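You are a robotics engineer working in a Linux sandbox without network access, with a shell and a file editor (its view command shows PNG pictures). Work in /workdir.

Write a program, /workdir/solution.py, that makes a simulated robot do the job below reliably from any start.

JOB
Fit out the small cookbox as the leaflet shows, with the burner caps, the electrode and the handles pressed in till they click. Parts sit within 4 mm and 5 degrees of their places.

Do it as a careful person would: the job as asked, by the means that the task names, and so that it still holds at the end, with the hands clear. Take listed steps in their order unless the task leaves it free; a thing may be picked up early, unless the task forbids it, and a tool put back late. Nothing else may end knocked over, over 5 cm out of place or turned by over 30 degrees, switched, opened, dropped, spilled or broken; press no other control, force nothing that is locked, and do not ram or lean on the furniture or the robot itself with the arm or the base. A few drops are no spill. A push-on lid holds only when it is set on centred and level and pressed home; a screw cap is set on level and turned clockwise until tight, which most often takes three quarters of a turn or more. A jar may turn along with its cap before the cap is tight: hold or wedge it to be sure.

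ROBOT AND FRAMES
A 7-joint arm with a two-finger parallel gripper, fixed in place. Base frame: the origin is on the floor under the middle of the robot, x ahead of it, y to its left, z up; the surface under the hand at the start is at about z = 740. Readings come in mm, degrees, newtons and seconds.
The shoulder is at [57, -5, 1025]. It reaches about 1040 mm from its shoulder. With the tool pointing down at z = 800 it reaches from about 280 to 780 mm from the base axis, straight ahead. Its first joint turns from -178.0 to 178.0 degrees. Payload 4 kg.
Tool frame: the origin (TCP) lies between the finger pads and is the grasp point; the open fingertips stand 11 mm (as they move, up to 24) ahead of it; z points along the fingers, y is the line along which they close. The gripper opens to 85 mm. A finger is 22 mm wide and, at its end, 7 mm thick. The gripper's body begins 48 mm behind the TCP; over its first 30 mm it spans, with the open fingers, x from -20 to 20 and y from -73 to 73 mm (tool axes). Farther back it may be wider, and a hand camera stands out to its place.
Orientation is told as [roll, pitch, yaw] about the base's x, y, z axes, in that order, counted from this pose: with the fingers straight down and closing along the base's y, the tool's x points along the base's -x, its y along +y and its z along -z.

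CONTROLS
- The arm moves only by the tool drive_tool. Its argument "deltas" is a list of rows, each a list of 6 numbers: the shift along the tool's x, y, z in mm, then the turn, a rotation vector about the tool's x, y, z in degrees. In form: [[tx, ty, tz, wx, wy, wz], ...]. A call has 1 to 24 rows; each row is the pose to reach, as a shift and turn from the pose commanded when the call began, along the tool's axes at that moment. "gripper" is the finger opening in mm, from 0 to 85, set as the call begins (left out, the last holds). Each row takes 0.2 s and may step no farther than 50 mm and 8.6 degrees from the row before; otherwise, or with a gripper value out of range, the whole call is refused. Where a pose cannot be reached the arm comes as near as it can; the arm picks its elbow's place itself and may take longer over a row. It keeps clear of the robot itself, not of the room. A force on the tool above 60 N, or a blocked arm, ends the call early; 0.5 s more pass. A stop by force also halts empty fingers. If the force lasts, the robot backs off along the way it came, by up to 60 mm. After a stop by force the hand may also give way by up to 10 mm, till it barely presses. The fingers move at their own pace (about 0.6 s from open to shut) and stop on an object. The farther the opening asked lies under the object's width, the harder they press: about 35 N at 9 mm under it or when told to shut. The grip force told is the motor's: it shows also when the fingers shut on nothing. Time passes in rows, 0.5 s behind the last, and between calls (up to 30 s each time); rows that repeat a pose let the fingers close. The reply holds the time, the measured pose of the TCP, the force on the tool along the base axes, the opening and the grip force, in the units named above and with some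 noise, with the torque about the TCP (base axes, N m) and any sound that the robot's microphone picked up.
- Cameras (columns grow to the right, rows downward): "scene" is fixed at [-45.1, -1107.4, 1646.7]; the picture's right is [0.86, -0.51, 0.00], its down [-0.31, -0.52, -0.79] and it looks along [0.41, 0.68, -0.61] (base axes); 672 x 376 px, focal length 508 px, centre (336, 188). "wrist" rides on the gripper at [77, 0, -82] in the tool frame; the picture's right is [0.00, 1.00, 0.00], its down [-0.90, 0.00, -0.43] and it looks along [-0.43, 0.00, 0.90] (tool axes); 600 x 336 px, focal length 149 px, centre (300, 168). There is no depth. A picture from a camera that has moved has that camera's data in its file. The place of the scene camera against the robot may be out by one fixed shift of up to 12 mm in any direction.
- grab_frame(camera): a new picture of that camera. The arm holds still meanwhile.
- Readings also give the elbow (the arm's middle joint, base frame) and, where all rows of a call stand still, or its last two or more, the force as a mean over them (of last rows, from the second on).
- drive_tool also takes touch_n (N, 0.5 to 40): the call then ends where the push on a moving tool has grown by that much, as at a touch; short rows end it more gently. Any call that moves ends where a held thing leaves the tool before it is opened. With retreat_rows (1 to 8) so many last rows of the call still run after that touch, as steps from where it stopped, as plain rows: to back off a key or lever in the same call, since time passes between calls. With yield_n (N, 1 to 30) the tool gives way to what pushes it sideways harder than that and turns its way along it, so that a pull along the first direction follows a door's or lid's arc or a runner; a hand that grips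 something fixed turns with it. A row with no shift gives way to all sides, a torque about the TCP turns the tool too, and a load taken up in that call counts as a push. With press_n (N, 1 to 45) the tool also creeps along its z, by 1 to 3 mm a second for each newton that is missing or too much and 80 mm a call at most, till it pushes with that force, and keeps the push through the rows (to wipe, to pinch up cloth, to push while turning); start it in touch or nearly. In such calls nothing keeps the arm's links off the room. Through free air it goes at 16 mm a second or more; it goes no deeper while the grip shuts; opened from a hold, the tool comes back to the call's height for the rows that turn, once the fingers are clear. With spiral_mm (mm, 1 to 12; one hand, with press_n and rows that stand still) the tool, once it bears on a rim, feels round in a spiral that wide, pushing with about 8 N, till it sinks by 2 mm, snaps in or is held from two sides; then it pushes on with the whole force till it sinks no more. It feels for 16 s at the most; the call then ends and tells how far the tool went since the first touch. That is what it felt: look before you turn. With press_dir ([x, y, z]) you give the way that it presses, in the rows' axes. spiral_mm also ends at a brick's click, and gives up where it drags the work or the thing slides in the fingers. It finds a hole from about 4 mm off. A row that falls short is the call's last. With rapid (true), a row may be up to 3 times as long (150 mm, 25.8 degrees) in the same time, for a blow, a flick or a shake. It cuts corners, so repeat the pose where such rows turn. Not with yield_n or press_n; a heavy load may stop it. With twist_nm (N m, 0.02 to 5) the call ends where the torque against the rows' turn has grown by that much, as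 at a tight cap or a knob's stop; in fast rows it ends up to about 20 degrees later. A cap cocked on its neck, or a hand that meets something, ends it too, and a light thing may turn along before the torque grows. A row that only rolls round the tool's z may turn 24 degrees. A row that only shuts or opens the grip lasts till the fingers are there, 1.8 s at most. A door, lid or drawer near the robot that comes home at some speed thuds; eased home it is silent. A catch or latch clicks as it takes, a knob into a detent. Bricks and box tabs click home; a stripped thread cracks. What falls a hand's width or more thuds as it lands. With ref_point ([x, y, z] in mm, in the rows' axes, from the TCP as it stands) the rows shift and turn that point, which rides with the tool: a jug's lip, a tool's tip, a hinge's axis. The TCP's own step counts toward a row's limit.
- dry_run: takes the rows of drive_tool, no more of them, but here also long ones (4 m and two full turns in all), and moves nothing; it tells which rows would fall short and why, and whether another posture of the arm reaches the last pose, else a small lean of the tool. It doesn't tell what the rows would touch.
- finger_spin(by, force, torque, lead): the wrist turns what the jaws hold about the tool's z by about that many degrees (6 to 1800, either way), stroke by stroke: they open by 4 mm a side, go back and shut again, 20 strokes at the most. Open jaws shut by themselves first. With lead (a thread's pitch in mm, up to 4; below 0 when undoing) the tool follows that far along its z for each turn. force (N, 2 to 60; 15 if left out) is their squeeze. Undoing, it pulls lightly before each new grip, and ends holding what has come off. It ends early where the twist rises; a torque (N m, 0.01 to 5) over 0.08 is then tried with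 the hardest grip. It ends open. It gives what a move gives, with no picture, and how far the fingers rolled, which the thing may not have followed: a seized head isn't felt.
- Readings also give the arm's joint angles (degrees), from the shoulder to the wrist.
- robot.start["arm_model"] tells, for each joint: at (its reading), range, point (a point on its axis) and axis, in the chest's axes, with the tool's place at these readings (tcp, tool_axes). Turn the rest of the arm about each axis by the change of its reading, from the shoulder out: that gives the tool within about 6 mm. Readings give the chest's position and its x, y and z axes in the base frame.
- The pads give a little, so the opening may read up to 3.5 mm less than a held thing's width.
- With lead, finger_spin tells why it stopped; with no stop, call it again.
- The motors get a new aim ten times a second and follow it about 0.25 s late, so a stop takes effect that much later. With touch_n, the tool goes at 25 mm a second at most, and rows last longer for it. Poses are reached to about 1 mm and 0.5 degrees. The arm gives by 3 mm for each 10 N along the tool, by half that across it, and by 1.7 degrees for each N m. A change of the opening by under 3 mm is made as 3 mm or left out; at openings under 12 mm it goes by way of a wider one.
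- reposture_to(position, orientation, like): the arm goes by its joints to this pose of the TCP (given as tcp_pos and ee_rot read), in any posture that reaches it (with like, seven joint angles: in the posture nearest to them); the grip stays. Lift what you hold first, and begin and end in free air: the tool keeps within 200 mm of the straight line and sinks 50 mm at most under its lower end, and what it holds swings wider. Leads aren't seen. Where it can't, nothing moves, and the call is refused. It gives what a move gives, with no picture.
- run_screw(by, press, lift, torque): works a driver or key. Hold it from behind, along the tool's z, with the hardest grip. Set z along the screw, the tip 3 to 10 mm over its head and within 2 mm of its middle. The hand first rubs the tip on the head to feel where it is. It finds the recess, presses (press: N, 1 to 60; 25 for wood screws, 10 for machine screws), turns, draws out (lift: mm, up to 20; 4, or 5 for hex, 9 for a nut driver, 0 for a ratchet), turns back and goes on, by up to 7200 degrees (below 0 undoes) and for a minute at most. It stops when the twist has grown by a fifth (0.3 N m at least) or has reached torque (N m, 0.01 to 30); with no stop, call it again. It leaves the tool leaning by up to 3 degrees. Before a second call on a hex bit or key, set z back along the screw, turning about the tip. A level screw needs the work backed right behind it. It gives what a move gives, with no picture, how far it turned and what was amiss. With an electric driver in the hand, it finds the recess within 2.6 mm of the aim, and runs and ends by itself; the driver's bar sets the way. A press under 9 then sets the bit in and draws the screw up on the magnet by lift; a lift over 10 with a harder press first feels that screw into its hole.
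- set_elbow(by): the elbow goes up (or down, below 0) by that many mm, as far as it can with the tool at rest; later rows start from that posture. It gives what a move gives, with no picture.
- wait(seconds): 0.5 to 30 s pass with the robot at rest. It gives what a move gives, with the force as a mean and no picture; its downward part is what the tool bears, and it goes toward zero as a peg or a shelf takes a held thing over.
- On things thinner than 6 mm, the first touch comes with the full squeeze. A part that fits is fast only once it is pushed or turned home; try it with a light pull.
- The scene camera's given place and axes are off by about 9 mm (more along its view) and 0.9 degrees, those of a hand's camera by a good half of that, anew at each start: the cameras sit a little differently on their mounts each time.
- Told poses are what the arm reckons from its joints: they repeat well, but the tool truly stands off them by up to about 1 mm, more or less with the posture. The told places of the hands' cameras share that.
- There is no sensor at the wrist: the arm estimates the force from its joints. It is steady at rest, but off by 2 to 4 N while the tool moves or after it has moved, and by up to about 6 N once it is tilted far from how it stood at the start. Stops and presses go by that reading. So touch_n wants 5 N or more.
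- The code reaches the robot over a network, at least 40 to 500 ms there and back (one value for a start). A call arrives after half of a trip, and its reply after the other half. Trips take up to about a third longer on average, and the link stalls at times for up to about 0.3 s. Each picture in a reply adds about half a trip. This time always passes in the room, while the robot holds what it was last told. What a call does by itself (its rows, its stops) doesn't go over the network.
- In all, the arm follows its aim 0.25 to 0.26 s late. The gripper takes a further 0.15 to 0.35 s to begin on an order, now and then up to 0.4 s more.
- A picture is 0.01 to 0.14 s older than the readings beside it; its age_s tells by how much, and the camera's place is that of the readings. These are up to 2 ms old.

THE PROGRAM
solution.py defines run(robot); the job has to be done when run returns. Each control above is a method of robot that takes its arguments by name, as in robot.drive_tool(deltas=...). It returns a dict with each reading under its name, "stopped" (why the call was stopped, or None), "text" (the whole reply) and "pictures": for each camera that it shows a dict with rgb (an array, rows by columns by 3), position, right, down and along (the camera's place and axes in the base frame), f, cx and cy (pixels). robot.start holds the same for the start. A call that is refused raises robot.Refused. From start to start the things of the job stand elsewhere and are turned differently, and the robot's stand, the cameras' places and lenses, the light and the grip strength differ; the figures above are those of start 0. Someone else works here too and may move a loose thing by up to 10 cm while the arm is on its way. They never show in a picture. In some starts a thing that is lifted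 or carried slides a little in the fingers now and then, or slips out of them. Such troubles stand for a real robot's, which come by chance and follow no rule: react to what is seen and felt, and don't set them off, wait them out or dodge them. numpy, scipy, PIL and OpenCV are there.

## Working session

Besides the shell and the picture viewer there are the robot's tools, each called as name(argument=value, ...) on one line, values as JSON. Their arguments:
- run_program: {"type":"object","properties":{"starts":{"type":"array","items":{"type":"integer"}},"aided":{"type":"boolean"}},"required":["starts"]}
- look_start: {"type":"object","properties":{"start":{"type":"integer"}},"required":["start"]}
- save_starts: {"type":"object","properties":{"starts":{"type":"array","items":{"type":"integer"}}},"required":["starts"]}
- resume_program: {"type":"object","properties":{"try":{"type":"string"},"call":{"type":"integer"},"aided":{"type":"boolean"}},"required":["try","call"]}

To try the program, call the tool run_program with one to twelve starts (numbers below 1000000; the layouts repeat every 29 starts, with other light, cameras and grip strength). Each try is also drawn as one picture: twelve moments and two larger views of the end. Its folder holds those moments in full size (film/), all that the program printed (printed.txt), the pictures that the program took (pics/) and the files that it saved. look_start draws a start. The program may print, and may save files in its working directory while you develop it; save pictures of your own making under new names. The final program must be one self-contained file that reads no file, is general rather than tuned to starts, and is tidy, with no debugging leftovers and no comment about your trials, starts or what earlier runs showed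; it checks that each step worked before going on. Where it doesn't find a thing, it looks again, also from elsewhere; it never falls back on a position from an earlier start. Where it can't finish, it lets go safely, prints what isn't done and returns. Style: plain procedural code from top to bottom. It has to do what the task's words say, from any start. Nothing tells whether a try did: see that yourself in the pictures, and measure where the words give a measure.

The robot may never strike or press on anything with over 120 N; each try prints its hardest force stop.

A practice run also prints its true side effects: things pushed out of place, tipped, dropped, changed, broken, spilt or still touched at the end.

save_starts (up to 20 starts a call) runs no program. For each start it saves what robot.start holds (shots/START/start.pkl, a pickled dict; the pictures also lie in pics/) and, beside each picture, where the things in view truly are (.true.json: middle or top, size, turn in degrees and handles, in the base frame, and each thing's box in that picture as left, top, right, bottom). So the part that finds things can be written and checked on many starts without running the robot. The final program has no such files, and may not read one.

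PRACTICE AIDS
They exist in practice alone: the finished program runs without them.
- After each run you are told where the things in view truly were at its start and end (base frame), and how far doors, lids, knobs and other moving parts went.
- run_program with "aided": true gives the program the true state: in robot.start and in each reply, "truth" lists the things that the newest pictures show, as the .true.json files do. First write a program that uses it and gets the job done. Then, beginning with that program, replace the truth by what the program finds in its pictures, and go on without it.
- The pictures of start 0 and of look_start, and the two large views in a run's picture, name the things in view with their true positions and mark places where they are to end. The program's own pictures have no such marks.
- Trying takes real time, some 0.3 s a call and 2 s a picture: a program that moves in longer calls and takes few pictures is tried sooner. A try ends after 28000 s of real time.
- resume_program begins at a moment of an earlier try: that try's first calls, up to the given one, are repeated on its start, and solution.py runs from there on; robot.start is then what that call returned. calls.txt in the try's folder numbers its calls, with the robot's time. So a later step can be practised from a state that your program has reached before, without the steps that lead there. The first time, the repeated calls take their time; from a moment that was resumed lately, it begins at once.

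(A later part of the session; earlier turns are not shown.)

```bash
cd /workdir && cat src/h_act.py; cat src/dev.py 2>/dev/null || cat dev.py
```

```text
# ---------------------------------------------------------------- handling parts

def home_in(goal):
    """Corrects the small error that a move leaves."""
    for _ in range(3):
        move(goal)
        miss = between(goal, S.aim)
        if norm(miss[:3]) < 0.35 and norm(miss[3:]) < 0.2:
            break


def feel(poses, beyond=0):
    """Runs gently through the poses, and on down by some mm, till the hand touches something. True if it did."""
    goal = poses[-1]
    poses = poses + (line(goal, shift(z=-beyond) @ goal, 1.5) if beyond else [])
    if drive(poses, touch_n=6) or dropped():
        return False
    if S.tool[2, 3] - goal[2, 3] < 3:
        return True
    return not drive([pose for pose in poses if pose[2, 3] < S.tool[2, 3]], touch_n=7)


def let_go(width):
    """Opens the fingers, notes where the part was left, and draws the hand up into free air."""
    part, S.held = S.held, None
    gap = opening(S.tool, width)[1]
    set_gap(gap)
    part.pose = S.tool @ S.in_hand
    S.things.append(part)
    map_heights()
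    poses = way_out(S.aim, moving_skin(gap))
    drive(poses[3::4] + poses[-1:])


def reach_for(plan, plays):
    """Brings the open hand over a part and checks that it still lies there. Gives the way down, or None."""
    part = plan.part
    map_heights(part)
    gap = opening(plan.tool, plan.width, plays)[1]
    map_heights()
    poses = way_out(plan.tool, moving_skin(gap))[::-1]
    if not travel(within_reach(poses[0]), gap):
        return None
    home_in(within_reach(poses[0]))
    seen, others = make_thing(part.kind, part.pose), neighbours(part)
    views = [photo()]
    seen.score = fit(seen, views, (0.6, 0.6, 0.01, 0.01, 0.01, 0.6), (2, 1.5), others) / KINDS[part.kind].sure
    if seen.score < 0.3 * min(part.score, 1.2) and view_worth(part, views[0]) > 0.2:
        return None
    return [shift(*seen.pose[:3, 3] - part.pose[:3, 3]) @ pose for pose in poses]


def pick(plan):
    """Takes a part up as planned. True if it is in the hand."""
    poses = reach_for(plan, (6, 3))
    if poses is None:
        return False
    gap, goal = S.gap, poses[-1]
    if feel(poses):
        move(shift(z=1.5) @ S.aim)
    short = S.tool[2, 3] - goal[2, 3]
    if short < 4:
        set_gap(max(0, plan.width - 14))
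        if abs(S.gap - plan.width) < 3.5:
            S.held, S.held_gap, S.in_hand = plan.part, S.gap, shift(*-short * goal[2, :3] * [1, 0, 1]) @ inv(plan.grip)
            S.things = without(S.things, [plan.part])
            look_in_hand(False)
            map_heights()
            drive([within_reach(shift(z=rise) @ S.aim) for rise in (3, 10, 22)])
            return not dropped()
        set_gap(gap)
    drive([pose for pose in poses[::-1] if pose[2, 3] > S.tool[2, 3]][::2])
    return False


def slide(plan):
    """Slides a part over the table as planned."""
    poses = reach_for(plan, (4,) if plan.part.kind == "grate" else (0,))
    if poses is None:
        return False
    gap, goal = S.gap, poses[-1]
    touched = feel(poses, 0 if plan.part.kind == "grate" else 8)
    arrived = abs(S.tool[2, 3] - goal[2, 3]) < 6
    if arrived:
        if touched:
            move(shift(z=-1) @ S.aim)
        if plan.part.kind == "grate":
            set_gap(0)
        arrived = move(shift(*plan.goal[:3, 3] - plan.part.pose[:3, 3]) @ S.aim, 5, touch_n=18)
        plan.part.pose = shift(*S.tool[:2, 3] - goal[:2, 3]) @ plan.part.pose
        set_gap(gap)
    map_heights()
    drive([within_reach(pose) for pose in way_out(S.aim, moving_skin(gap))[3::2]])
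    return arrived


def look_in_hand(carried=True):
    """Measures how the part sits in the fingers, where it may have slid or swung if carried. Gives the picture."""
    views, part = [photo()], S.held
    part.pose = S.tool @ S.in_hand
    moved, axes = make_thing(part.kind, part.pose), turn(*-lean_and_yaw(S.tool @ DOWN)[0]) @ S.tool
    spread = (0.4, 0.1, 1.5, 0.1, 1, 0.1) if carried else (1, 0.1, 0.3, 0.1, 0.4, 0.1)
    part.score = fit(part, views, spread, axes=axes)
    if carried:
        scan(moved, views, around(moved.pose, axes, z=(10, 1), pitch=(18, 1.5)))
        moved.score = fit(moved, views, (1, 0.1, 1.5, 0.1, 2, 0.1), axes=axes)
        if moved.score > 1.15 * part.score:
            part.pose, part.score = moved.pose, moved.score
    S.in_hand = inv(S.tool) @ part.pose
    return views


def carry(goal):
    """Carries the held part to just over a goal, and gives the tool's way down to it, or None."""
    poses = way_out(goal @ inv(S.in_hand), moving_skin(S.gap), slant=False)[::-1]
    if not travel(within_reach(poses[0])):
        return None
    home_in(within_reach(poses[0]))
    return poses


def lay(plan):
    """Puts the held part down on the table."""
    poses = carry(plan.goal)
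    if poses:
        look_in_hand()
        poses = carry(plan.goal)
    if poses:
        feel(poses, 5)
        let_go(plan.width)
    return bool(poses)


def press(**options):
    """Presses straight down. True if something clicked."""
    drive([S.aim] * 10, press_n=30, press_dir=(-S.aim[2, :3]).tolist(), **options)
    S.aim, S.doubt = S.tool, 9 * POSE_NOISE
    move(shift(z=0.28 * max(S.reply["ft_force"][2], 0)) @ S.aim)
    S.aim, S.doubt = S.tool, 4 * POSE_NOISE
    return "snap" in S.heard


def press_handle(part):
    """Presses a handle home with the shut fingers. True if it clicked."""
    tools = np.array([part.pose @ shift(z=17) @ turn(z=yaw) @ turn(y=pitch) @ DOWN @ shift(z=-fingertip(0))
                      for yaw, pitch in product(range(0, 360, 90), (0, 10, -10))])
    tool = tools[(arm_cost(tools) + 60 * (1 + tools[:, 2, 2])).argmin()]
    if not travel(shift(z=14) @ tool, 0):
        return False
    feel(line(S.aim, tool, 2.5), 6)
    clicked = press()
    move(shift(z=25) @ S.aim)
    return clicked


def seat(plan):
    """Puts the held part in its seat, trying a little to each side where it meets an edge. True if it sits there."""
    part, place, offset = plan.part, inv(S.box.pose) @ plan.goal, (0, 0)
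    for attempt, guess in enumerate([(0, 0), (-1.3, 0), (1.3, 0), (0, 1.3), (0, -1.3)]):
        if not carry(S.box.pose @ place) or not check_box(look_in_hand()):
            return False
        tipped = (inv(S.box.pose) @ part.pose)[0, 2] * part.shape.radius     # a long part tips away from the edge that it met
        offset = (offset[0] + 2 * np.sign(tipped), 0) if attempt and abs(tipped) > 3 else guess
        goal = S.box.pose @ shift(*offset, CLICKING.get(part.kind, 0)) @ place
        poses = carry(goal)
        if poses is None:
            return False
        S.heard = ""
        feel(poses, 0 if part.kind == "handle" else 5)
        if dropped():
            return False
        high = (S.tool @ S.in_hand)[2, 3] - goal[2, 3]
        done = high < (3 if attempt < 2 else 4.4)
        if part.kind in ("cap", "electrode"):
            done = press() if done else attempt > 0 and high < 12 and (press(spiral_mm=3) or press())
        if done:
            let_go(plan.width)
            return confirm(part, place)
        move(shift(z=15) @ S.aim, 8)
    return False


def confirm(part, place):
    """Makes sure of a part that was left in a seat, by its click or else by pictures. True if it sits there."""
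    if part.kind in ("cap", "electrode") or (part.kind == "handle" and (press_handle(part) or press_handle(part))):
        part.seat, part.pose, part.score = place, S.box.pose @ place, 1
    views = look_into_box()
    if part.seat is None:
        S.things = without(S.things, [part])
        seen = [refit(make_thing(part.kind, S.box.pose @ place), views, 1, 1), polished(part.kind, part.pose, views)]
        seen = seen[int(realign(seen[1], views, 3).score > 1.12 * seen[0].score)]
        part.pose, part.score = seen.pose, seen.score
        note_if_seated(part)
        S.things.append(part)
    if part.seat is not None:
        S.box_views = views
    elif part.score < 1:
        S.things = without(S.things, [part])
        search(part.kind, part.pose[:3, 3])
    return part.seat is not None


def put_aside():
    """Lays down what the hand holds, as it is held, on a free spot of the table."""
    part = S.held
    part.pose = S.tool @ S.in_hand
    map_heights()
    level = turn(*rotvec(part.pose))
    rest = shift(z=-apply(level, part.shape.corners)[:, 2].min()) @ level
    for spot in free_spots(part):
        poses = np.array([pose for pose, _ in resting_poses(part, spot, [rest])]).reshape(-1, 4, 4)
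        costs = hand_costs(shift(z=4) @ poses @ inv(S.in_hand), [S.held_gap] * len(poses), 0, True)
        if dropped() or (np.isfinite(costs).any() and lay(SimpleNamespace(goal=poses[costs.argmin()], width=S.held_gap))):
            return
    feel(line(S.aim, shift(z=S.frame[2, 3] - S.aim[2, 3]) @ S.aim, 4))
    let_go(S.held_gap)


def carry_out(plan):
    """Makes a move, and ends with an empty hand. A part that slips out on the way is looked for at once."""
    S.failed.append(plan.tool)
    if plan.purpose == "slide":
        slide(plan)
    elif pick(plan) and not (seat if plan.purpose == "seat" else lay)(plan) and S.held and not dropped():
        S.failed.append(plan.goal @ plan.grip)
        put_aside()
        if not S.held:
            look_into_box()
    if S.held:
        place = (S.tool @ S.in_hand)[:3, 3]
        let_go(S.held_gap)
        S.things, S.mistaken = without(S.things, [plan.part]), []
        search(plan.part.kind, place)


def fit_all(kind):
    """Seats all parts of a kind, looking at each closely before every move. True if that worked."""
    checked, searches = [], 0
    for _ in range(24 + 6 * KINDS[kind].count):
        plan = next_move(kind)
        if plan is None:
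            searches += 1
            checked = [thing for part in loose(kind) for thing in inspect(part)]
            if not loose(kind) and open_seats(kind):
                search(kind, S.box.pose[:3, 3])
        elif without([plan.part], checked):
            checked += inspect(plan.part)
        else:
            checked = []
            carry_out(plan)
        if not open_seats(kind) or searches > 5:
            break
    return not open_seats(kind)


def run(robot):
    S.robot, S.heard, S.held, S.random = robot, "", None, np.random.default_rng(0)
    S.shoulder = np.array([60, 0, 1025.0])
    read(robot.start)
    S.camera, S.mount = inv(S.tool) @ make_view(robot.start["pictures"]["wrist"]).told, np.eye(4)
    S.frame, S.tall = shift(480, 0, 740), np.zeros(PLAN.shape[:2])
    S.things, S.failed, S.mistaken = [], [], []
    views = find_box(0) or find_box(1) or find_box(2)
    if not views:
        print("Nothing is done: the cookbox was not found.")
        return
    S.frame = S.box.pose
    S.box_views = look_into_box()
    views += survey()
    S.blank = views[-1]
    map_table(views)
    update_things(views)
    for kind in LEAFLET:
        if not fit_all(kind):
            break
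    map_heights()
    travel(viewpoint(apply(S.frame, [-120, 0, 0]), 340), 40)
    left = [f"{len(open_seats(kind))} x {kind}" for kind in LEAFLET if open_seats(kind)]
    print("Not fitted: " + ", ".join(left) if left else "The cookbox is fitted out.")


# ---- dev wrapper
import pickle, time, traceback, copy
np.set_printoptions(suppress=True, precision=1, linewidth=200)
KN={'short burner':'burner','burner cap':'cap','crossover tube':'tube','spark electrode':'electrode','short heat tent':'tent','small grate':'grate','carry handle':'handle','small cookbox':'box'}
D=SimpleNamespace(depth=0,n=0,calls=0,truth=[],states=0)
def note(*a):
    with open('log.txt','a') as f: print('%4.0f c%d p%d'%(S.reply['t'],D.calls,D.n),' '*D.depth,*a,file=f)
def pz(p):
    q=inv(S.frame)@p
    return '%s yaw%.0f tilt%.0f'%(q[:3,3],np.degrees(np.arctan2(q[1,0],q[0,0])),np.degrees(np.arccos(np.clip(q[2,2],-1,1))))
def terr(kind,p):
    c=[t for t in D.truth if KN.get(t['name'])==kind]
    if not c: return ''
    t=min(c,key=lambda t:norm(t['centre']-p[:3,3])); e=S.frame[:3,:3].T@(t['centre']-p[:3,3])
    y=(t['yaw']-np.degrees(np.arctan2(p[1,0],p[0,0]))+45)%90-45
    return 'TRUE%s%s t%s'%(e[:2] if kind=='box' else e,'' if kind in('cap','electrode') else ' y%.1f'%y,t.get('tilt'))
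def th(t): return '%s %s s%.2f %s'%(t.kind,pz(t.pose),t.score,terr(t.kind,t.pose))
STD=('t','tcp_pos','ee_rot','ft_force','ft_torque','finger_gap','finger_force','joint angles','elbow','chest position','chest axes',"joints allow a turn about the tool's z of",'mean force')
class Spy:
    def __init__(s,r): s.r=r; s.start=r.start; s.Refused=r.Refused
    def drive_tool(s,**k):
        D.calls+=1; r=s.r.drive_tool(**k); print(D.calls,r['t'],len(k['deltas']),r['tcp_pos'],r['ee_rot'],r['joint angles'],r['ft_force'],r['finger_gap'],{a:b for a,b in k.items() if a!='deltas'},file=open('moves.txt','a'))
        x=[l for l in r['text'].split('\n') if l.split(':')[0] not in STD and not l.startswith('mean')]
        x=[l.split('; the commanded')[0] for l in x if 'changed by as much' not in l]
        if x: note('!',' / '.join(x)[:230],'F',r['ft_force'],'gap',r['finger_gap'],'' if 'touch_n' in k or 'press_n' in k else (r['tcp_pos'],r['ee_rot'],r['joint angles']))
        return r
    def reposture_to(s,**k):
        D.calls+=1; note('REPOSTURE',S.reply['joint angles']); r=s.r.reposture_to(**k); note(r['joint angles']); return r
    def grab_frame(s,**k):
        D.calls+=1; D.n+=1; r=s.r.grab_frame(**k); D.truth=r.get('truth') or []
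        p=dict(r['pictures'][k['camera']]); p.pop('rgb'); p.update(tool=S.tool,gap=S.gap,truth=D.truth,call=D.calls,state=state())
        pickle.dump(p,open('p%03d.pkl'%D.n,'wb')); return r
def state(): return {k:getattr(S,k,None) for k in('mount','table_colour','camera','frame','in_hand','failed')}|dict(box=S.box.pose,things=[(t.kind,t.pose,t.seat,t.score) for t in S.things],held=S.held and S.held.kind)
def spy(name,after=None,before=None):
    if name not in globals(): return
    f=globals()[name]
    def g(*a,**k):
        t=time.process_time(); b=before(*a) if before else None; D.depth+=1
        try: r=f(*a,**k)
        finally: D.depth-=1
        t=time.process_time()-t; x=after(r,b,*a) if after else bool(r)
        if x is not None: note(name,x,'[%.0fs]'%t if t>4 else '')
        return r
    globals()[name]=g
def lean_(t): return np.degrees(np.arccos(np.clip(-t[2,2],-1,1)))
spy('spot_box',lambda r,b,*a:th(S.box)); spy('find_box',lambda r,b,*a:(bool(r),th(S.box),between(np.eye(4),S.mount)))
spy('map_table',lambda r,b,*a:np.savez_compressed('table.npz',top=S.top,tall=S.tall))
spy('update_things',lambda r,b,*a:'; '.join(['+'+th(t) for t in S.things if not any(t is o and norm(p[:3,3]-t.pose[:3,3])<5 for o,p in b)]+['-'+o.kind for o,p in b if not any(t is o for t in S.things)]) or None,lambda *a:[(t,t.pose) for t in S.things])
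spy('study',lambda r,b,p,v:th(p)+(' ripple %.0f %.3f'%slot_roll(p,v) if p.kind in('tube','burner') else '')+' views %d'%len(v))
spy('next_move',lambda p,b,k:'NONE '+k if p is None else None)
def pl(p): note('>>',p.purpose,p.part.kind,'cost %.1f'%p.cost,'lean %.0f,%.0f'%(lean_(p.tool),lean_(p.goal@p.grip)),'grip',p.grip[:3,3],'to',pz(p.goal))
spy('pick',lambda r,b,p:(r,S.gap),pl); spy('slide',None,pl); spy('seat'); spy('lay'); spy('put_aside'); spy('survey',lambda r,*a:len(r))
spy('travel',lambda r,b,g,*a:None if r else ('FAILED',pz(g),pz(S.tool)))
spy('reach_for',lambda r,b,p,*a:('NONE' if r is None else r[-1][:3,3]-p.tool[:3,3],'s%.2f'%D.fit,terr(p.part.kind,p.part.pose)))
spy('fit',lambda r,*a:setattr(D,'fit',r))
spy('feel',lambda r,b,p,*a:(r,'left %.1f'%(S.tool[2,3]-p[-1][2,3]),(inv(S.box.pose)@S.tool@S.in_hand)[:3,3] if S.held else '') if r or S.held else None)
spy('press',lambda r,*a:(r,(inv(S.box.pose)@S.tool@(S.in_hand if S.held else shift(z=41.2)))[:3,3],S.reply['ft_force']))
spy('look_in_hand',lambda r,b,*a:'%s s%.2f %s'%(between(b,S.in_hand),S.held.score,terr(S.held.kind,S.tool@S.in_hand)),lambda *a:S.in_hand)
spy('check_box',lambda r,b,*v:'%s %s s%.2f %s'%(r,between(b,S.box.pose)[[0,1,5]],D.fit,terr('box',S.box.pose)),lambda *v:S.box.pose)
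spy('confirm',lambda r,b,p,*a:'%s %s s%.2f %s'%(r,p.kind,p.score,terr(p.kind,p.pose)))
spy('note_if_seated',lambda r,b,p:'%s %s'%(p.seat is not None,pz(b)) if in_box(b) else None,lambda p:p.pose)
spy('hunt',lambda r,*a:th(r)); spy('search',lambda r,b,k,*a:'%s missing %s'%(k,missing(k))); spy('hole_end',lambda r,b,c,*a:'%.2f'%r if r>-.2 else None)
INJECT=@INJECT@
D.rng=None; D.todo=None; D.seating=False
real_travel,real_seat,real_fit_all=travel,seat,fit_all
def seat(plan):
    if D.rng is None:
        D.rng=np.random.default_rng(int(abs(S.mount[:3,3]).sum()*1000)); D.todo={k:int(D.rng.integers(KINDS[k].count)) for k in INJECT}
    k=plan.part.kind; D.seating=k in D.todo and KINDS[k].count-len(open_seats(k))>=D.todo[k]
    return real_seat(plan)
def travel(goal,gap=None):
    if D.seating and S.held:
        D.seating=False; del D.todo[S.held.kind]; P=route(S.aim,goal,moving_skin(S.gap))
        K=[i for i,p in enumerate(P) if (abs((inv(S.frame)@p)[:2,3])<(130,160)).all()]; i=max(0,int(D.rng.choice(K))-2)
        drive(P[:i+1]); g=S.gap; note('INJECT',S.held.kind,pz(S.tool))
        if not dropped(): drive((P[i+1:]+[P[-1]]*3)[:3],gripper=g+10); set_gap(max(0,g-14))
        return False
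    return real_travel(goal,gap)
def fit_all(kind):
    r=real_fit_all(kind)
    if not r: note('GAVE UP',kind)
    return r or bool(INJECT)
real_run=run
def run(robot):
    try: real_run(Spy(robot))
    except Exception: note(traceback.format_exc()); print(traceback.format_exc()[-500:])
    note('END cpu %.0f'%time.process_time())
```

```bash
cd /workdir && cat off.py ed.py story.py lg.sh show.py t10.py; ls runs | tr '\n' ' '
```

```text
import glob,pickle,time,sys
from mont import load,mont,up
for f_ in sorted(glob.glob('/workdir/src/*.py')): exec(compile(open(f_).read(),f_,'exec'))
np.set_printoptions(suppress=True,precision=2,linewidth=200)
S.shoulder=np.array([60,0,1025.]); S.mount=np.eye(4); S.table=740.
def views_of(D):
    V=[]
    for p in D:
        S.tool=p['tool']; S.gap=p['gap']; v=make_view(p); v.raw=p['rgb']; v.tag=p.get('tag'); mask_hand(v,10); V.append(v)
    return V
def over(v,things,f=2,gain=1.3,crop=None,hand=True):
    a=np.clip(up(v.raw,f)*gain,0,255).astype(np.uint8)
    for t in things:
        i=shown_edges(t,v,[o for o in things if o is not t],False)
        if len(i):
            for x,y in ((project(v,apply(t.pose,t.shape.points[i]))+.5)*f).astype(int): a[y,x]=(0,255,0)
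    if hand: a[cv2.morphologyEx(cv2.resize(v.clear,None,fx=f,fy=f),cv2.MORPH_GRADIENT,np.ones((2,2)))>0]=(255,0,255)
    if crop is not None:
        c=((project(v,crop[0])+.5)*f).astype(int); w,h=crop[1:]; x=int(np.clip(c[0]-w//2,0,a.shape[1]-w)); y=int(np.clip(c[1]-h//2,0,a.shape[0]-h)); a=a[y:y+h,x:x+w]
    return a
RUNS={int(f.split('start')[1].split('/')[0]):f for f in sorted(glob.glob('/workdir/runs/01[12]_start*/views.pkl'))}
RUNS=dict(sorted(RUNS.items()))
BOX=[b for _,b in load('/workdir/boxes.pkl')]
KN={'short burner':'burner','burner cap':'cap','crossover tube':'tube','spark electrode':'electrode','short heat tent':'tent','small grate':'grate','carry handle':'handle','small cookbox':'box'}
def truths(D):
    T={}
    for p in D:
        for t in p['truth']:
            if t['name'] in KN and not any(k[0]==t['name'] and norm(np.subtract(k[1],t['centre']))<4 for k in T): T[t['name'],tuple(t['centre'])]=dict(t,kind=KN[t['name']])
    return list(T.values())
def ready(s):
    D=load(RUNS[s]); S.mount,S.table_colour,B,S.camera=load('/workdir/cal.pkl')[s]; V=views_of(D)
    for v in V: mask_hand(v)
    S.box=make_thing('box',B); S.things=[S.box]; S.table=B[2,3]
    return V,truths(D)
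def as_old(v,frame):
    L=inv(frame)@v.told@S.mount
    return dict(rgb=v.raw,position=L[:3,3],right=L[:3,0],down=L[:3,1],along=L[:3,2],f=v.focal,cx=300,cy=168)
def tpose(t):
    return shift(*t['centre'])@turn(z=t['yaw']+{'tube':0}.get(t['kind'],90))
def rview(run,n):
    p=load(f'/workdir/runs/{run}/p{n:03d}.pkl'); f=sorted(glob.glob(f'/workdir/runs/{run}/pics/*_wrist.png'),key=lambda f:int(f.split('/')[-1].split('_')[0]))[n]
    p['rgb']=cv2.imread(f)[...,::-1].copy(); S.tool=p['tool']; S.gap=p['gap']; v=make_view(p); v.raw=p['rgb']; v.truth=p['truth']; mask_hand(v); return v
def restore(run,n):
    p=load(f'/workdir/runs/{run}/p{n:03d}.pkl'); st=p['state']
    for k in('mount','table_colour','camera','frame','in_hand','failed'): setattr(S,k,st[k])
    S.box=make_thing('box',st['box']); S.things=[]; S.mistaken=[]; S.random=np.random.default_rng(0)
    for k,po,se,sc in st['things']: t=make_thing(k,po); t.seat=se; t.score=sc; S.things.append(t)
    S.aim=S.tool=p['tool']; S.gap=S.held_gap=p['gap']; S.held=st['held'] and make_thing(st['held'],S.tool@S.in_hand)
    try: z=np.load(f'/workdir/runs/{run}/table.npz'); S.top,S.tall=z['top'],z['tall']; S.inland=2*cv2.distanceTransform(S.top,cv2.DIST_L2,5)
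    except OSError: pass
    S.reply={'joint angles':[0]*7}
def tposes(v): return [dict(t,kind=KN[t['name']]) for t in v.truth if t['name'] in KN]
def over(v,things,f=2,gain=1.3,crop=None,hand=False):
    a=np.clip(255*(np.clip(up(v.raw,f)/255,0,1))**(1/gain),0,255).astype(np.uint8)
    for t in things:
        i=shown_edges(t,v,[o for o in things if o is not t],False)
        if len(i):
            P=t.shape.points[i]; A=t.shape.along[i]*0.3
            for p,q in zip(*[((project(v,apply(t.pose,P+s*A))+.5)*f-.5).round().astype(int) for s in(1,-1)]): cv2.line(a,tuple(map(int,p)),tuple(map(int,q)),(0,255,0))
    if crop is not None:
        c=((project(v,crop[0])+.5)*f).astype(int); w,h=crop[1:]; x=int(np.clip(c[0]-w//2,0,a.shape[1]-w)); y=int(np.clip(c[1]-h//2,0,a.shape[0]-h)); a=a[y:y+h,x:x+w]
    return a
def ortho(v,pose,xr,yr,z,res=10,gain=2):
    g=np.moveaxis(np.mgrid[xr[1]:xr[0]:-1/res,yr[1]:yr[0]:-1/res],0,-1); P=np.dstack([g,np.full(g.shape[:2],z)])
    a=np.uint8(255*np.clip(sample(np.float32(v.raw),project(v,apply(pose,P)),cv2.INTER_CUBIC)/255,0,1)**(1/gain))
    for x in range(int(xr[0])//5*5+5,int(xr[1]),5): r=int((xr[1]-x)*res); a[r,:25]=(0,255,0); cv2.putText(a,str(x),(26,r+4),0,.35,(0,255,0))
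    for y in range(int(yr[0])//5*5+5,int(yr[1]),5): r=int((yr[1]-y)*res); a[:15,r]=(0,255,0); cv2.putText(a,str(y),(r-8,26),0,.35,(0,255,0))
    return a
def box_sets(run):
    import re
    return [14]+[int(m) for m in re.findall(r' p(\d+) +(?:sits_right|confirm True)',open(f'/workdir/runs/{run}/log.txt').read())]
import glob
def rep(a,b,n=1):
    hits=[f for f in sorted(glob.glob('/workdir/src/*.py')) if a in open(f).read()]
    assert len(hits)>=1,('missing',a[:80])
    tot=sum(open(f).read().count(a) for f in hits)
    assert n==0 or tot==n,('count',tot,a[:80])
    for f in hits:
        s=open(f).read(); open(f,'w').write(s.replace(a,b))
def fn(text,after=None):
    import re
    text=text.strip('\n'); name=re.search(r'^def (\w+)',text,re.M).group(1)
    for f in sorted(glob.glob('/workdir/src/*.py')):
        s=open(f).read(); m=re.search(r'^(@\w+\n)?def %s\(.*?\n\n\n'%(after or name),s,re.M|re.S)
        if m:
            open(f,'w').write(s[:m.end() if after else m.start()]+text+'\n\n\n'+s[m.end():]); return
    raise SystemExit('no fn '+name)
def rm(name):
    import re
    for f in sorted(glob.glob('/workdir/src/*.py')):
        s=open(f).read(); m=re.search(r'^(@\w+\n)?def %s\(.*?\n\n\n'%name,s,re.M|re.S)
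        if m: open(f,'w').write(s[:m.start()]+s[m.end():]); return
    raise SystemExit('no fn '+name)
import sys,glob,re,numpy as np
def arr(s): return np.array([float(x) for x in s.split()])
for f in sorted(glob.glob(f'/workdir/runs/{sys.argv[1]}*/log.txt'),key=lambda f:int(f.split('start')[1].split('/')[0])):
    L=open(f).read().split('\n'); s=int(f.split('start')[1].split('/')[0]); print('==',f.split('/')[-2],'L%d'%(s%29),L[-2].strip()); o=[]; odd=False; t0=0; kind=''
    for l in L[:-1]:
        w=l.split(); t=re.search(r'TRUE\[([^\]]*)\]',l); e=np.linalg.norm(arr(t.group(1))) if t else 0
        m=re.search(r'>> (\w+) (\w+)',l); x=None
        if m: kind=m.group(2); o.append(m.group(1).upper()+(re.search(r'tilt(\d+)',l).group(1) if m.group(1)=='lay' else '')); odd|=m.group(1)=='lay'; nf=0
        m=re.search(r' (study|hunt) (\w+) .*tilt(\d+) s([\d.]+)',l)
        if m:
            tt=re.search(r' t(\d+)',l); d=int(m.group(3))-int(tt.group(1)) if tt else 0
            if m.group(1)=='hunt' or e>3 or abs(d)>7: x='%s(%s,%.1f%s)'%(m.group(1)[:2],m.group(3),float(m.group(4)),' e%.0f/%d'%(e,d) if e>3 or abs(d)>7 else '')
        if 'look_in_hand' in l and e>3: x='ih%.0f'%e
        m=re.search(r'feel \(True, .left ([\d.]+)',l)
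        if m and float(m.group(1))>3: x='hit%.0f'%float(m.group(1))
        if 'confirm True' in l and (e>3 or not re.search(r' t[012] ',l)): x='WRONG%.0f'%e
        for a,b in (('INJECT','INJ'),('left the tool','drop'),('out of reach','REACH'),('next_move NONE','NONE'),("reach_for ('NONE'",'gone'),('REPOSTURE','REPOSTURE'),('Error','ERROR'),('pick (False','pick-'),('slide False','slide-'),('lay False','lay-'),('press (False','press-'),('check_box False','BOX-'),('confirm False','conf-'),('blocked','BLOCKED'),('above 60','FORCE'),('GAVE UP','GAVEUP'),('put_aside','aside'),('FAILED','trav-')):
            if a in l and not (b=='trav-' and o and o[-1]=='drop'): x=b
        if 'survey' in l and int(w[2][1:])>25: x='survey'
        if x: o.append(x); odd=True
        if 'confirm True' in l or 'GAVE UP' in l or 'END' in l:
            if odd: print(' ',t0,kind[:3],' '.join(o)[:int(sys.argv[2]) if len(sys.argv)>2 else 330])
            o=[]; odd=False; t0=w[0]
awk -v a=$2 -v b=$3 '$1>=a && $1<=b' runs/$1/log.txt | sed 's/  */ /g; s/array//; s/\[ /[/g' | grep -v "${4:-zzz}" | cut -c1-150
from off import *
I=[]
for a in sys.argv[1:]:
    run,ns=a.split(':')
    for n in map(int,ns.split(',')):
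        try: restore(run,n+1); ih=S.in_hand
        except OSError: ih=None
        restore(run,n); v=rview(run,n)
        if S.held and ih is not None: S.held.pose=S.tool@ih
        I+=[over(v,[S.held] if S.held else S.things,1.5,1.5)[:440,190:710]]
mont(I,3,'v/a.png')
from off import *
import os,re,off
for run in [r for r in sorted(os.listdir('runs')) if r[:3] in sys.argv[1].split(',') and r not in('017_start45','017_start54')]:
    T=[t for m in range(5,25) for t in tposes(rview(run,m)) if t['kind']=='electrode']
    if not T: print(run,'not seen'); continue
    c=np.array(T[-1]['centre']); L=open(f'runs/{run}/log.txt').read(); L=L[:L.find('>> seat electrode')]; o=[]
    for n in [24]+sorted({int(x) for x in re.findall(r' p(\d+) +study .*views 3',L)})[-6:]:
        restore(run,max(n,25)); V=[rview(run,k) for k in ([*range(5,11),*range(15,25)] if n==24 else range(n-2,n+1))]
        S.things=[t for t in S.things if t.kind!='electrode']; got=[]
        st=off.settle; off.settle=lambda *a:(got.append(st(*a)),make_thing('electrode',got[-1].pose))[1]
        K=off.KINDS; off.KINDS=type('D',(dict,),{'items':lambda s:[('electrode',s['electrode'])]})(K); update_things(V); off.KINDS=K; off.settle=st
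        e=make_thing('electrode',shift(*c)); bv=best_views(e,V,.3)
        f=lambda x:'%.1f'%max(x) if x else '-'
        o.append('%s,%s/%s'%(f([refit(e,best_views(e,V)).score] if bv else []),f([g.score for g in got if norm(g.pose[:3,3]-c)<5]),f([g.score for g in got if norm(g.pose[:3,3]-c)>5])))
    print(run,*o,flush=True)
003_start1 004_start27 005_start27 006_start27 007_start2 008_start9 009_start11 010_start1 010_start10 010_start15 010_start3 011_start0 011_start1 011_start10 011_start11 011_start2 011_start3 011_start4 011_start5 011_start6 011_start7 011_start8 011_start9 012_start13 012_start14 012_start15 012_start17 012_start19 012_start20 012_start22 012_start23 012_start24 012_start25 012_start26 012_start27 013_start2 013_start9 014_start2 014_start9 015_start0 015_start1 015_start2 015_start3 015_start4 015_start5 015_start6 015_start7 015_start8 015_start9 016_start10 016_start11 016_start13 016_start14 017_start44 017_start45 017_start46 017_start47 017_start48 017_start49 017_start50 017_start51 017_start52 017_start53 017_start54 017_start55 
```

```bash
cd /workdir && python story.py 017 2500 | cut -c1-2600
```

```text
== 017_start44 L15 739 c457 p161  END cpu 126
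  247 cap SEAT gone pick- SEAT
== 017_start45 L16 592 c351 p105  END cpu 104
  0 bur SEAT hit7 ih7 conf- SEAT hit6 ih7 conf- SEAT WRONG8
  282 bur SEAT hit9 REACH REACH hit36 REACH REACH hit38 REACH REACH hit38 REACH REACH hit37 hit35 aside SEAT hit13 pick- SEAT ih4 hit25 ih9 hit23 ih8 hit26 ih9 hit27 ih9 hit26 hit78 aside st(17,1.3 e6/-4) SEAT ih9 drop pick- hu(22,2.0) SEAT hit23
== 017_start46 L17 905 c499 p175  END cpu 147
  0 bur survey st(10,1.5 e2/9) SEAT WRONG2
  426 ele hu(0,0.7) SEAT
  848 han st(0,0.8 e6/0) hu(3,1.9) SEAT
== 017_start47 L18 758 c479 p165  END cpu 107
  248 cap SEAT hit7
  648 han st(0,0.9 e6/0) SEAT
  709 han st(0,0.9 e6/0) SEAT ih5
== 017_start48 L19 1144 c660 p249  END cpu 266
  430 ten SEAT drop hu(58,0.1 e140/58) SEAT
  536 ten SLIDE SEAT drop hu(37,1.4 e18/-109) st(37,0.9 e24/-109) NONE LAY90 LAY90 hit8 pick- NONE hu(105,0.0 e85/15) survey SEAT
  875 han st(0,0.9 e6/0) hu(1,2.0) SEAT
  926 han SLIDE hu(94,0.0 e273/94) NONE hu(55,1.0 e280/55) st(55,0.0 e285/55) survey NONE st(2,0.1 e294/2) hu(72,1.0 e274/72) st(72,0.0 e277/72) survey NONE st(90,0.3 e311/90) hu(51,1.4 e272/51) st(52,1.5 e272/52) NONE st(50,0.9 e273/50) st(49,0.9 e273/49) NONE st(48,0.8 e273/48) st(48,0.8 e273/48) NONE st(51,1.1 e274/51) GAVEUP
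== 017_start49 L20 1487 c755 p247  END cpu 206
  710 gra SEAT drop hu(4,2.1) SEAT
  927 han SEAT hit8 hit8 hit8 hit8 hit9 drop lay- aside SEAT drop hu(31,0.0 e214/31) survey LAY90 LAY90 SEAT drop LAY90 LAY90 LAY90 LAY0 SEAT
== 017_start50 L21 863 c545 p192  END cpu 178
  303 tub SEAT hit8 hit8
  364 ele NONE hu(97,0.1 e156/97) survey hu(126,1.4 e214/126) st(126,1.8 e214/126) st(140,0.2 e231/140) NONE hu(77,0.0 e251/77) survey hu(122,0.1 e144/122) SEAT
  789 han st(0,0.9 e7/0) hu(0,1.7) st(0,0.9 e7/0) SEAT ih7 hit5 hit4
== 017_start51 L22 1220 c574 p197  END cpu 291
  0 bur st(10,1.2 e3/9) SEAT ih3
  308 cap SEAT hit8 hit8 press- press- hit9
  408 ele SLIDE SEAT conf- hu(2,0.6) SEAT
  829 gra SEAT drop hu(5,0.5 e9/5) survey NONE hu(0,1.3) SEAT
  1029 han st(0,0.7 e8/0) hu(4,1.4) st(4,0.7 e7/4) st(0,0.7 e7/0) hu(2,1.4) st(3,0.7 e7/3) SEAT gone pick- st(0,0.8 e7/0) hu(6,1.7) SEAT
  1147 han st(0,0.9 e7/0) hu(0,1.6) SEAT
== 017_start52 L23 952 c596 p198  END cpu 158
  317 tub SEAT ih4 ih3 hit8 ih5 hit9 ih5 hit7 ih4 hit5 ih4 hit4 conf- SEAT
  676 gra SEAT drop hu(0,2.0) SEAT
  817 han LAY90 drop lay- LAY90 SEAT
== 017_start53 L24 886 c500 p167  END cpu 155
  271 cap hu(0,0.0 e29/0) SEAT
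  332 tub SEAT hit6 hit7 hit5 hit4 hit4
  429 ele hu(34,0.5 e188/34) SEAT
  682 gra SEAT drop hu(0,2.0) SEAT
== 017_start54 L25 94 c53 p20  END cpu 22
  0  REACH REACH REACH trav- REACH REACH REACH trav- REACH REACH REACH trav- REACH REACH REACH trav- NONE trav- trav- trav- trav- BOX- ERROR
== 017_start55 L26 818 c492 p175  END cpu 126
  359 ele NONE hu(104,0.0 e116/104) survey SEAT
  712 han st(0,1.2 e3/-8) SEAT
  764 han st(0,0.7 e6/0) hu(3,1.8) SEAT
```

```bash
cd /workdir && cat t7.py; echo ----; cat t6.py; echo ----; cat ins.py; echo ---; python story.py 015 700; python story.py 016 700
```

```text
from off import *
import re
for s in sys.argv[1:]:
    run='015_start'+s; B=box_sets(run); o=[]; t0=time.time()
    for k in range(1,len(B)):
        restore(run,B[k]); part=S.things.pop(); 
        V,W=([rview(run,n) for n in range(b-3,b+1)] for b in (B[k],B[k-1]))
        for v in V+W: v.box=S.box.pose
        if part.kind in('cap','electrode','tube'): continue
        S.dbg=[]; map_heights()
        ref=refit(make_thing(part.kind,part.pose),V,1,1)
        g=hunt(part.kind,V,[changes(v,w) for v,w in zip(V,W)],S.box.pose[:3,3])
        e=between(part.pose,g.pose); ax=2 if part.kind in('cap','electrode') else 0
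        a=np.degrees(np.arccos(np.clip(abs(part.pose[:3,ax]@g.pose[:3,ax]) if part.kind not in('burner','electrode') else part.pose[:3,ax]@g.pose[:3,ax],-1,1)))
        if part.kind in('tent','handle','grate'): a=max(a,np.degrees(np.arccos(g.pose[2,2])))
        o.append('%s %.1f/%.1f'%(part.kind[:2],g.score,ref.score)+('' if norm(e[:3])<2.5 and a<5 else '[%.0f,%.0f]'%(norm(e[:3]),a)))
    print(s,' '.join(o),'%.0fs'%(time.time()-t0),flush=True)
----
from off import *
R={**load('det_a.pkl'),**load('det_b.pkl')}; CAL=load('cal.pkl')
for s in ([int(a) for a in sys.argv[1:]] or R):
    T,S.top,S.tall=R[s]; S.frame=CAL[s][2]; S.box=make_thing('box',S.frame); S.things=[make_thing(k,p) for k,p in T]; S.failed=[]; S.held=None; S.inland=2*cv2.distanceTransform(S.top,cv2.DIST_L2,5)
    for t in S.things:
        if t.kind in('tent','tube','grate') : t.pose=shift(*t.pose[:2,3],S.frame[2,3])@turn(z=np.degrees(np.arctan2(t.pose[1,0],t.pose[0,0])))@KINDS[t.kind].rests[0]
        lo=apply(t.pose,t.shape.corners)[:,2].min()-S.frame[2,3]
        if lo<2.5: t.pose=shift(z=-lo)@t.pose
    out=[]; t0=time.time()
    for kind in LEAFLET:
        o=[]
        for i in range(7):
            if not loose(kind): break
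            p=next_move(kind)
            if p is None: o.append('NONE'); break
            lean=lambda t:np.degrees(np.arccos(np.clip(-t[2,2],-1,1)))
            o.append(('' if p.purpose=='seat' else p.purpose+('' if p.part.kind==kind else p.part.kind)+'%d:'%norm(between(p.part.pose,p.goal)[:2]))+'%.1f'%p.cost+('(%.0f,%.0f)'%(lean(p.tool),lean(p.goal@p.grip)) if max(lean(p.tool),lean(p.goal@p.grip))>8 else ''))
            p.part.pose=p.goal
            if p.purpose=='seat': p.part.seat=inv(S.frame)@p.goal
        out.append(kind[:2]+' '+' '.join(o))
    print(s,'|'.join(out),'%.0fs'%(time.time()-t0),flush=True)
----
import sys,glob,re,numpy as np
np.set_printoptions(suppress=True,precision=1)
def arr(s): return np.array([float(x) for x in s.split()])
for f in sorted(glob.glob(f'/workdir/runs/{sys.argv[1]}*/log.txt')):
    kind='';o=[];st=''
    for l in open(f):
        m=re.search(r'>> (\w+) (\w+)',l); t=re.search(r'TRUE\[([^\]]*)\]',l); t=' '.join('%.1f'%x for x in arr(t.group(1))) if t else ''
        if 'study' in l: st=t
        if m:
            kind=m.group(2) if m.group(1)=='seat' else ''
            if kind==sys.argv[2]: o.append('\n'+f.split('/')[-2][9:]+' '+re.search(r'lean (\S+)',l).group(1))
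        if kind!=sys.argv[2]: continue
        if 'reach_for' in l: o.append('st[%s]'%t)
        if 'look_in_hand' in l: o.append('h[%s]'%t)
        if 'check_box' in l: o.append('b[%s]'%t)
        if 'feel' in l and 'array' in l: o.append('Z%.1f'%float(l.split('])')[0].split(',')[-1]))
        if 'confirm' in l: o.append('=>[%s]'%t)
    print(' '.join(o),end='')
---
== 015_start0 L0 718 c459 p158  END cpu 110
== 015_start1 L1 875 c555 p184  END cpu 133
  0 han SEAT SEAT SEAT SEAT SLIDE SEAT SEAT SEAT SEAT SEAT SEAT hit5 SEAT SEAT LAY90 trav- gone pick- LAY90 trav- lay- aside LAY90 LAY0 SEAT hit4
== 015_start2 L2 901 c542 p176  END cpu 110
  0 han SEAT SEAT SEAT SEAT SEAT SEAT SEAT hit6 SEAT SEAT SEAT SEAT SEAT SEAT hit8 hit8 hit7 aside LAY90 ih3 LAY90 SEAT
== 015_start3 L3 1098 c717 p220  END cpu 141
  0 han SEAT LAY20 LAY1 SEAT drop pick- aside SEAT SEAT SEAT NONE SLIDE SEAT SEAT SEAT SEAT gone pick- SEAT SEAT SEAT SLIDE SEAT drop aside SEAT hit5 ih4 hit4 ih4 hit4 ih7 aside st(0,1.5 e7/0) SEAT ih7 ih7 hit5 ih9 hit4 ih10 hit5 ih10 aside st(0,1.4 e6/0) SEAT ih6 ih6 hit6 ih6 hit6 ih6 hit6 ih6 aside SEAT ih4 ih5 hit4 ih4 hit4 ih6 SEAT SEAT
== 015_start4 L4 841 c499 p176  END cpu 146
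  0 gra st(10,1.2 e2/9) SEAT SEAT SEAT SEAT SEAT ih3 SEAT SEAT SEAT SLIDE hit4 SEAT SEAT SEAT hit5 hit5 ih3 hit4 ih4 aside SEAT hit4 drop aside NONE survey NONE survey NONE survey NONE
== 015_start5 L5 996 c505 p170  END cpu 141
  0 ten st(9,1.2 e2/8) SEAT hit9 ih4 hit6 ih3 hit5 aside SEAT SEAT SEAT drop aside SEAT ih3 SEAT hit5 NONE st(0,1.1 e10/0) SEAT ih10 ih10 SEAT SEAT SEAT SLIDE hit3 NONE survey SLIDE hit4 SLIDE hit5 SLIDE hit5 SLIDE
== 015_start6 L6 926 c546 p175  END cpu 123
  0 han SEAT SEAT SEAT SEAT SEAT hit7 hit7 hit6 aside SEAT SEAT SEAT SEAT SEAT SEAT SEAT SEAT SEAT hit4 hit4 hit5 aside SEAT
== 015_start7 L7 778 c473 p162  END cpu 103
== 015_start8 L8 1073 c615 p201  END cpu 162
  0 han SEAT drop aside st(90,0.9 e2/-14) SEAT st(92,1.0 e4/-12) LAY20 ih4 ih4 LAY1 SEAT SEAT SEAT SLIDE SEAT SEAT SEAT SEAT SEAT drop aside SEAT SEAT drop pick- aside SEAT SEAT SEAT SEAT hit4 hit4 hit4 aside SEAT
== 015_start9 L9 386 c198 p78  END cpu 105
  0 cap SEAT SEAT SEAT SEAT gone pick- SEAT drop aside NONE st(0,0.0 e38/-90) NONE st(0,0.0 e36/-90) NONE st(0,0.0 e36/-90) NONE
== 016_start10 L10 1842 c947 p332  END cpu 367
  164 bur SEAT INJ hu(21,1.7) SEAT
  287 cap SEAT INJ hu(2,1.6 e4/-88) st(1,1.2 e1/-89) NONE st(38,1.1 e4/-52) NONE st(20,1.1 e3/-70) NONE st(26,1.2 e3/-64) NONE st(26,1.3 e3/-64) NONE st(23,1.1 e3/-67) NONE st(29,1.2 e3/-61) GAVEUP
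  522 tub SLIDE SEAT INJ hu(75,0.4 e21/-15) survey st(0,1.0 e3/-9) LAY0 ih3 LAY0 NONE st(0,1.8 e1/-90) SLIDE LAY90 SEAT
  884 ele SEAT INJ hu(92,2.1) LAY90 LAY0 SEAT
  1075 ten SEAT INJ hu(21,1.9) SEAT
  1324 gra SEAT INJ hu(0,1.9) SEAT
  1425 han SEAT INJ hu(6,1.0 e3/6) st(6,1.2 e3/6) st(12,1.4 e34/12) SEAT pick- st(8,1.5 e34/8) SEAT hit6 pick- st(7,1.4 e34/7) SEAT hit12 pick- st(5,1.3 e34/-14) SEAT hit13 pick- st(5,1.4 e34/-18) SEAT hit15 pick- st(2,1.6 e31/-25) SEAT hit8 pick- st(5,1.4 e29/-27) SEAT hit18 pick- st(5,1.4 e31/-18) SEAT hit12 pick- st(6,1.4 e33/-24) SEAT hit11 pick- st(3,1.4 e30/-28) SEAT hit17 pick- st(4,1.5 e29/-27) SEAT hit17 pick- st(5,1.4 e29/-25) SEAT hit13 pick- st(4,1.5 e29/-27) SEAT hit12 pick- st(5,1.4 e29/-27) SEAT hit17 pick- st(6,1.5 e28/-26) SEAT hit20 pick- st(5,1.4 e30/-23) SEAT hit18 pick- st(4,1.5 e29/-24) SEAT hit18 pick- GAVEUP
== 016_start11 L11 1895 c966 p359  END cpu 465
  183 bur SEAT INJ hu(108,1.3 e2/35) st(107,0.3 e14/34) survey st(63,0.5 e14/-10) NONE hu(72,1.3) st(108,0.4 e14/35) survey st(71,0.5 e13/-2) NONE hu(72,1.2) st(108,0.4 e14/35) survey st(73,0.6 e14/0) NONE hu(108,1.3 e2/35) st(107,0.3 e14/34) survey st(72,0.4 e14/-1) NONE hu(73,1.3) st(107,0.3 e14/34) survey st(71,0.7 e12/-2) st(71,0.7 e12/-2) SEAT ih14 ih13 hu(171,1.2 e1/160) SEAT
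  763 cap SEAT INJ hu(8,2.1 e2/8) st(8,1.6 e1/8) SEAT
  874 tub SEAT INJ hu(24,2.0) LAY0 SEAT
  1020 ele SEAT INJ hu(1,1.7) SEAT
  1119 ten SEAT INJ hu(18,1.3) SEAT
  1394 han SLIDE SEAT INJ hu(0,2.2) SEAT drop ih8 trav- hu(0,2.0 e7/0) SEAT
  1588 han LAY90 hu(15,1.0 e205/-75) st(15,1.1 e206/-75) st(13,0.5 e217/-77) NONE hu(37,0.1 e201/37) survey LAY90 LAY90 SEAT INJ hu(28,2.2) SEAT
== 016_start13 L13 2248 c1299 p413  END cpu 468
  0 bur SEAT INJ hu(20,1.4 e1/-140) st(23,1.3 e1/-137) st(66,0.6 e7/-94) st(67,0.5 e7/-93) SEAT pick- st(75,0.6 e6/-72) st(75,0.6 e6/-72) SEAT ih6 ih6 hit15 ih7 hit16 ih8 hit15 ih8 hit13 ih7 hit16 hit64 aside st(22,0.8 e7/-79) st(51,0.9 e2/-50) SEAT hit7 hit8 hit7 ih3 hit10 ih3 hit5 hit57 aside st(56,0.9 e3/-19) st(56,0.8 e4/-19) SEAT ih3 ih4 hit5 ih4 hit5 ih5 hit8 ih5 hit4 conf- SEAT
  577 cap SEAT INJ hu(1,2.3) SEAT
  730 tub SEAT INJ hu(88,2.3) LAY90 hit18 pick- LAY90 SEAT
  920 ele SEAT INJ hu(121,0.0 e213/31) survey LAY0 ih4 hu(86,0.7 e201/-4) LAY0 SEAT
  1186 ten SEAT INJ hu(153,1.5) LAY90 ih3 SLIDE SEAT
  1358 ten hu(50,1.2 e50/50) st(50,0.9 e50/50) NONE st(56,0.4 e47/56) hu(0,0.0 e66/0) survey NONE hu(72,0.0 e135/72) survey NONE NONE NONE NONE GAVEUP
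  1590 gra SLIDE SEAT INJ hu(0,1.7) SEAT
  1706 han st(0,0.7 e6/0) hu(1,1.9) SEAT INJ hu(2,1.4 e10/-88) st(2,1.3 e10/-88) st(12,1.2 e7/-78) SEAT pick- st(12,1.3 e8/-78) SEAT ih8 ih7 press- press- conf- st(14,1.1 e8/-76) SEAT ih7 ih7 press- press- conf- st(9,1.1 e9/-81) SEAT ih8 ih8 hit4 ih8 ih8 hit5 ih8 ih8 hit6 ih8 aside hu(22,1.0 e133/-68) st(22,0.9 e133/-68) st(38,0.3 e133/-52) LAY90 hit19 SEAT
  2108 han hu(93,1.0) LAY90 LAY0 SEAT
== 016_start14 L14 1494 c795 p276  END cpu 319
  0 bur SEAT INJ hu(177,1.4 e4/177) st(3,1.5 e5/3) SEAT
  304 cap SEAT INJ hu(4,2.5) SEAT
  409 tub NONE SEAT drop pick- hu(60,0.8 e33/60) st(30,1.1 e34/30) NONE SLIDE SEAT INJ hu(179,2.0 e1/179) SEAT
  595 ele SEAT INJ hu(1,1.5) SEAT
  808 ten SEAT INJ hu(4,1.3 e22/0) st(4,1.2 e22/0) SEAT
  966 gra SEAT ih30 drop INJ SEAT
  1107 han st(0,0.6 e7/0) hu(1,1.7) st(1,0.7 e6/1) SEAT ih6 INJ hu(121,0.9 e1/31) st(121,0.8 e12/31) NONE SLIDE hu(4,1.0 e7/-86) st(4,0.6 e10/-86) SEAT pick- LAY90 drop lay- hu(75,0.0 e106/-15) NONE hu(128,0.1 e170/38) survey LAY90 LAY90 LAY0 SEAT
```

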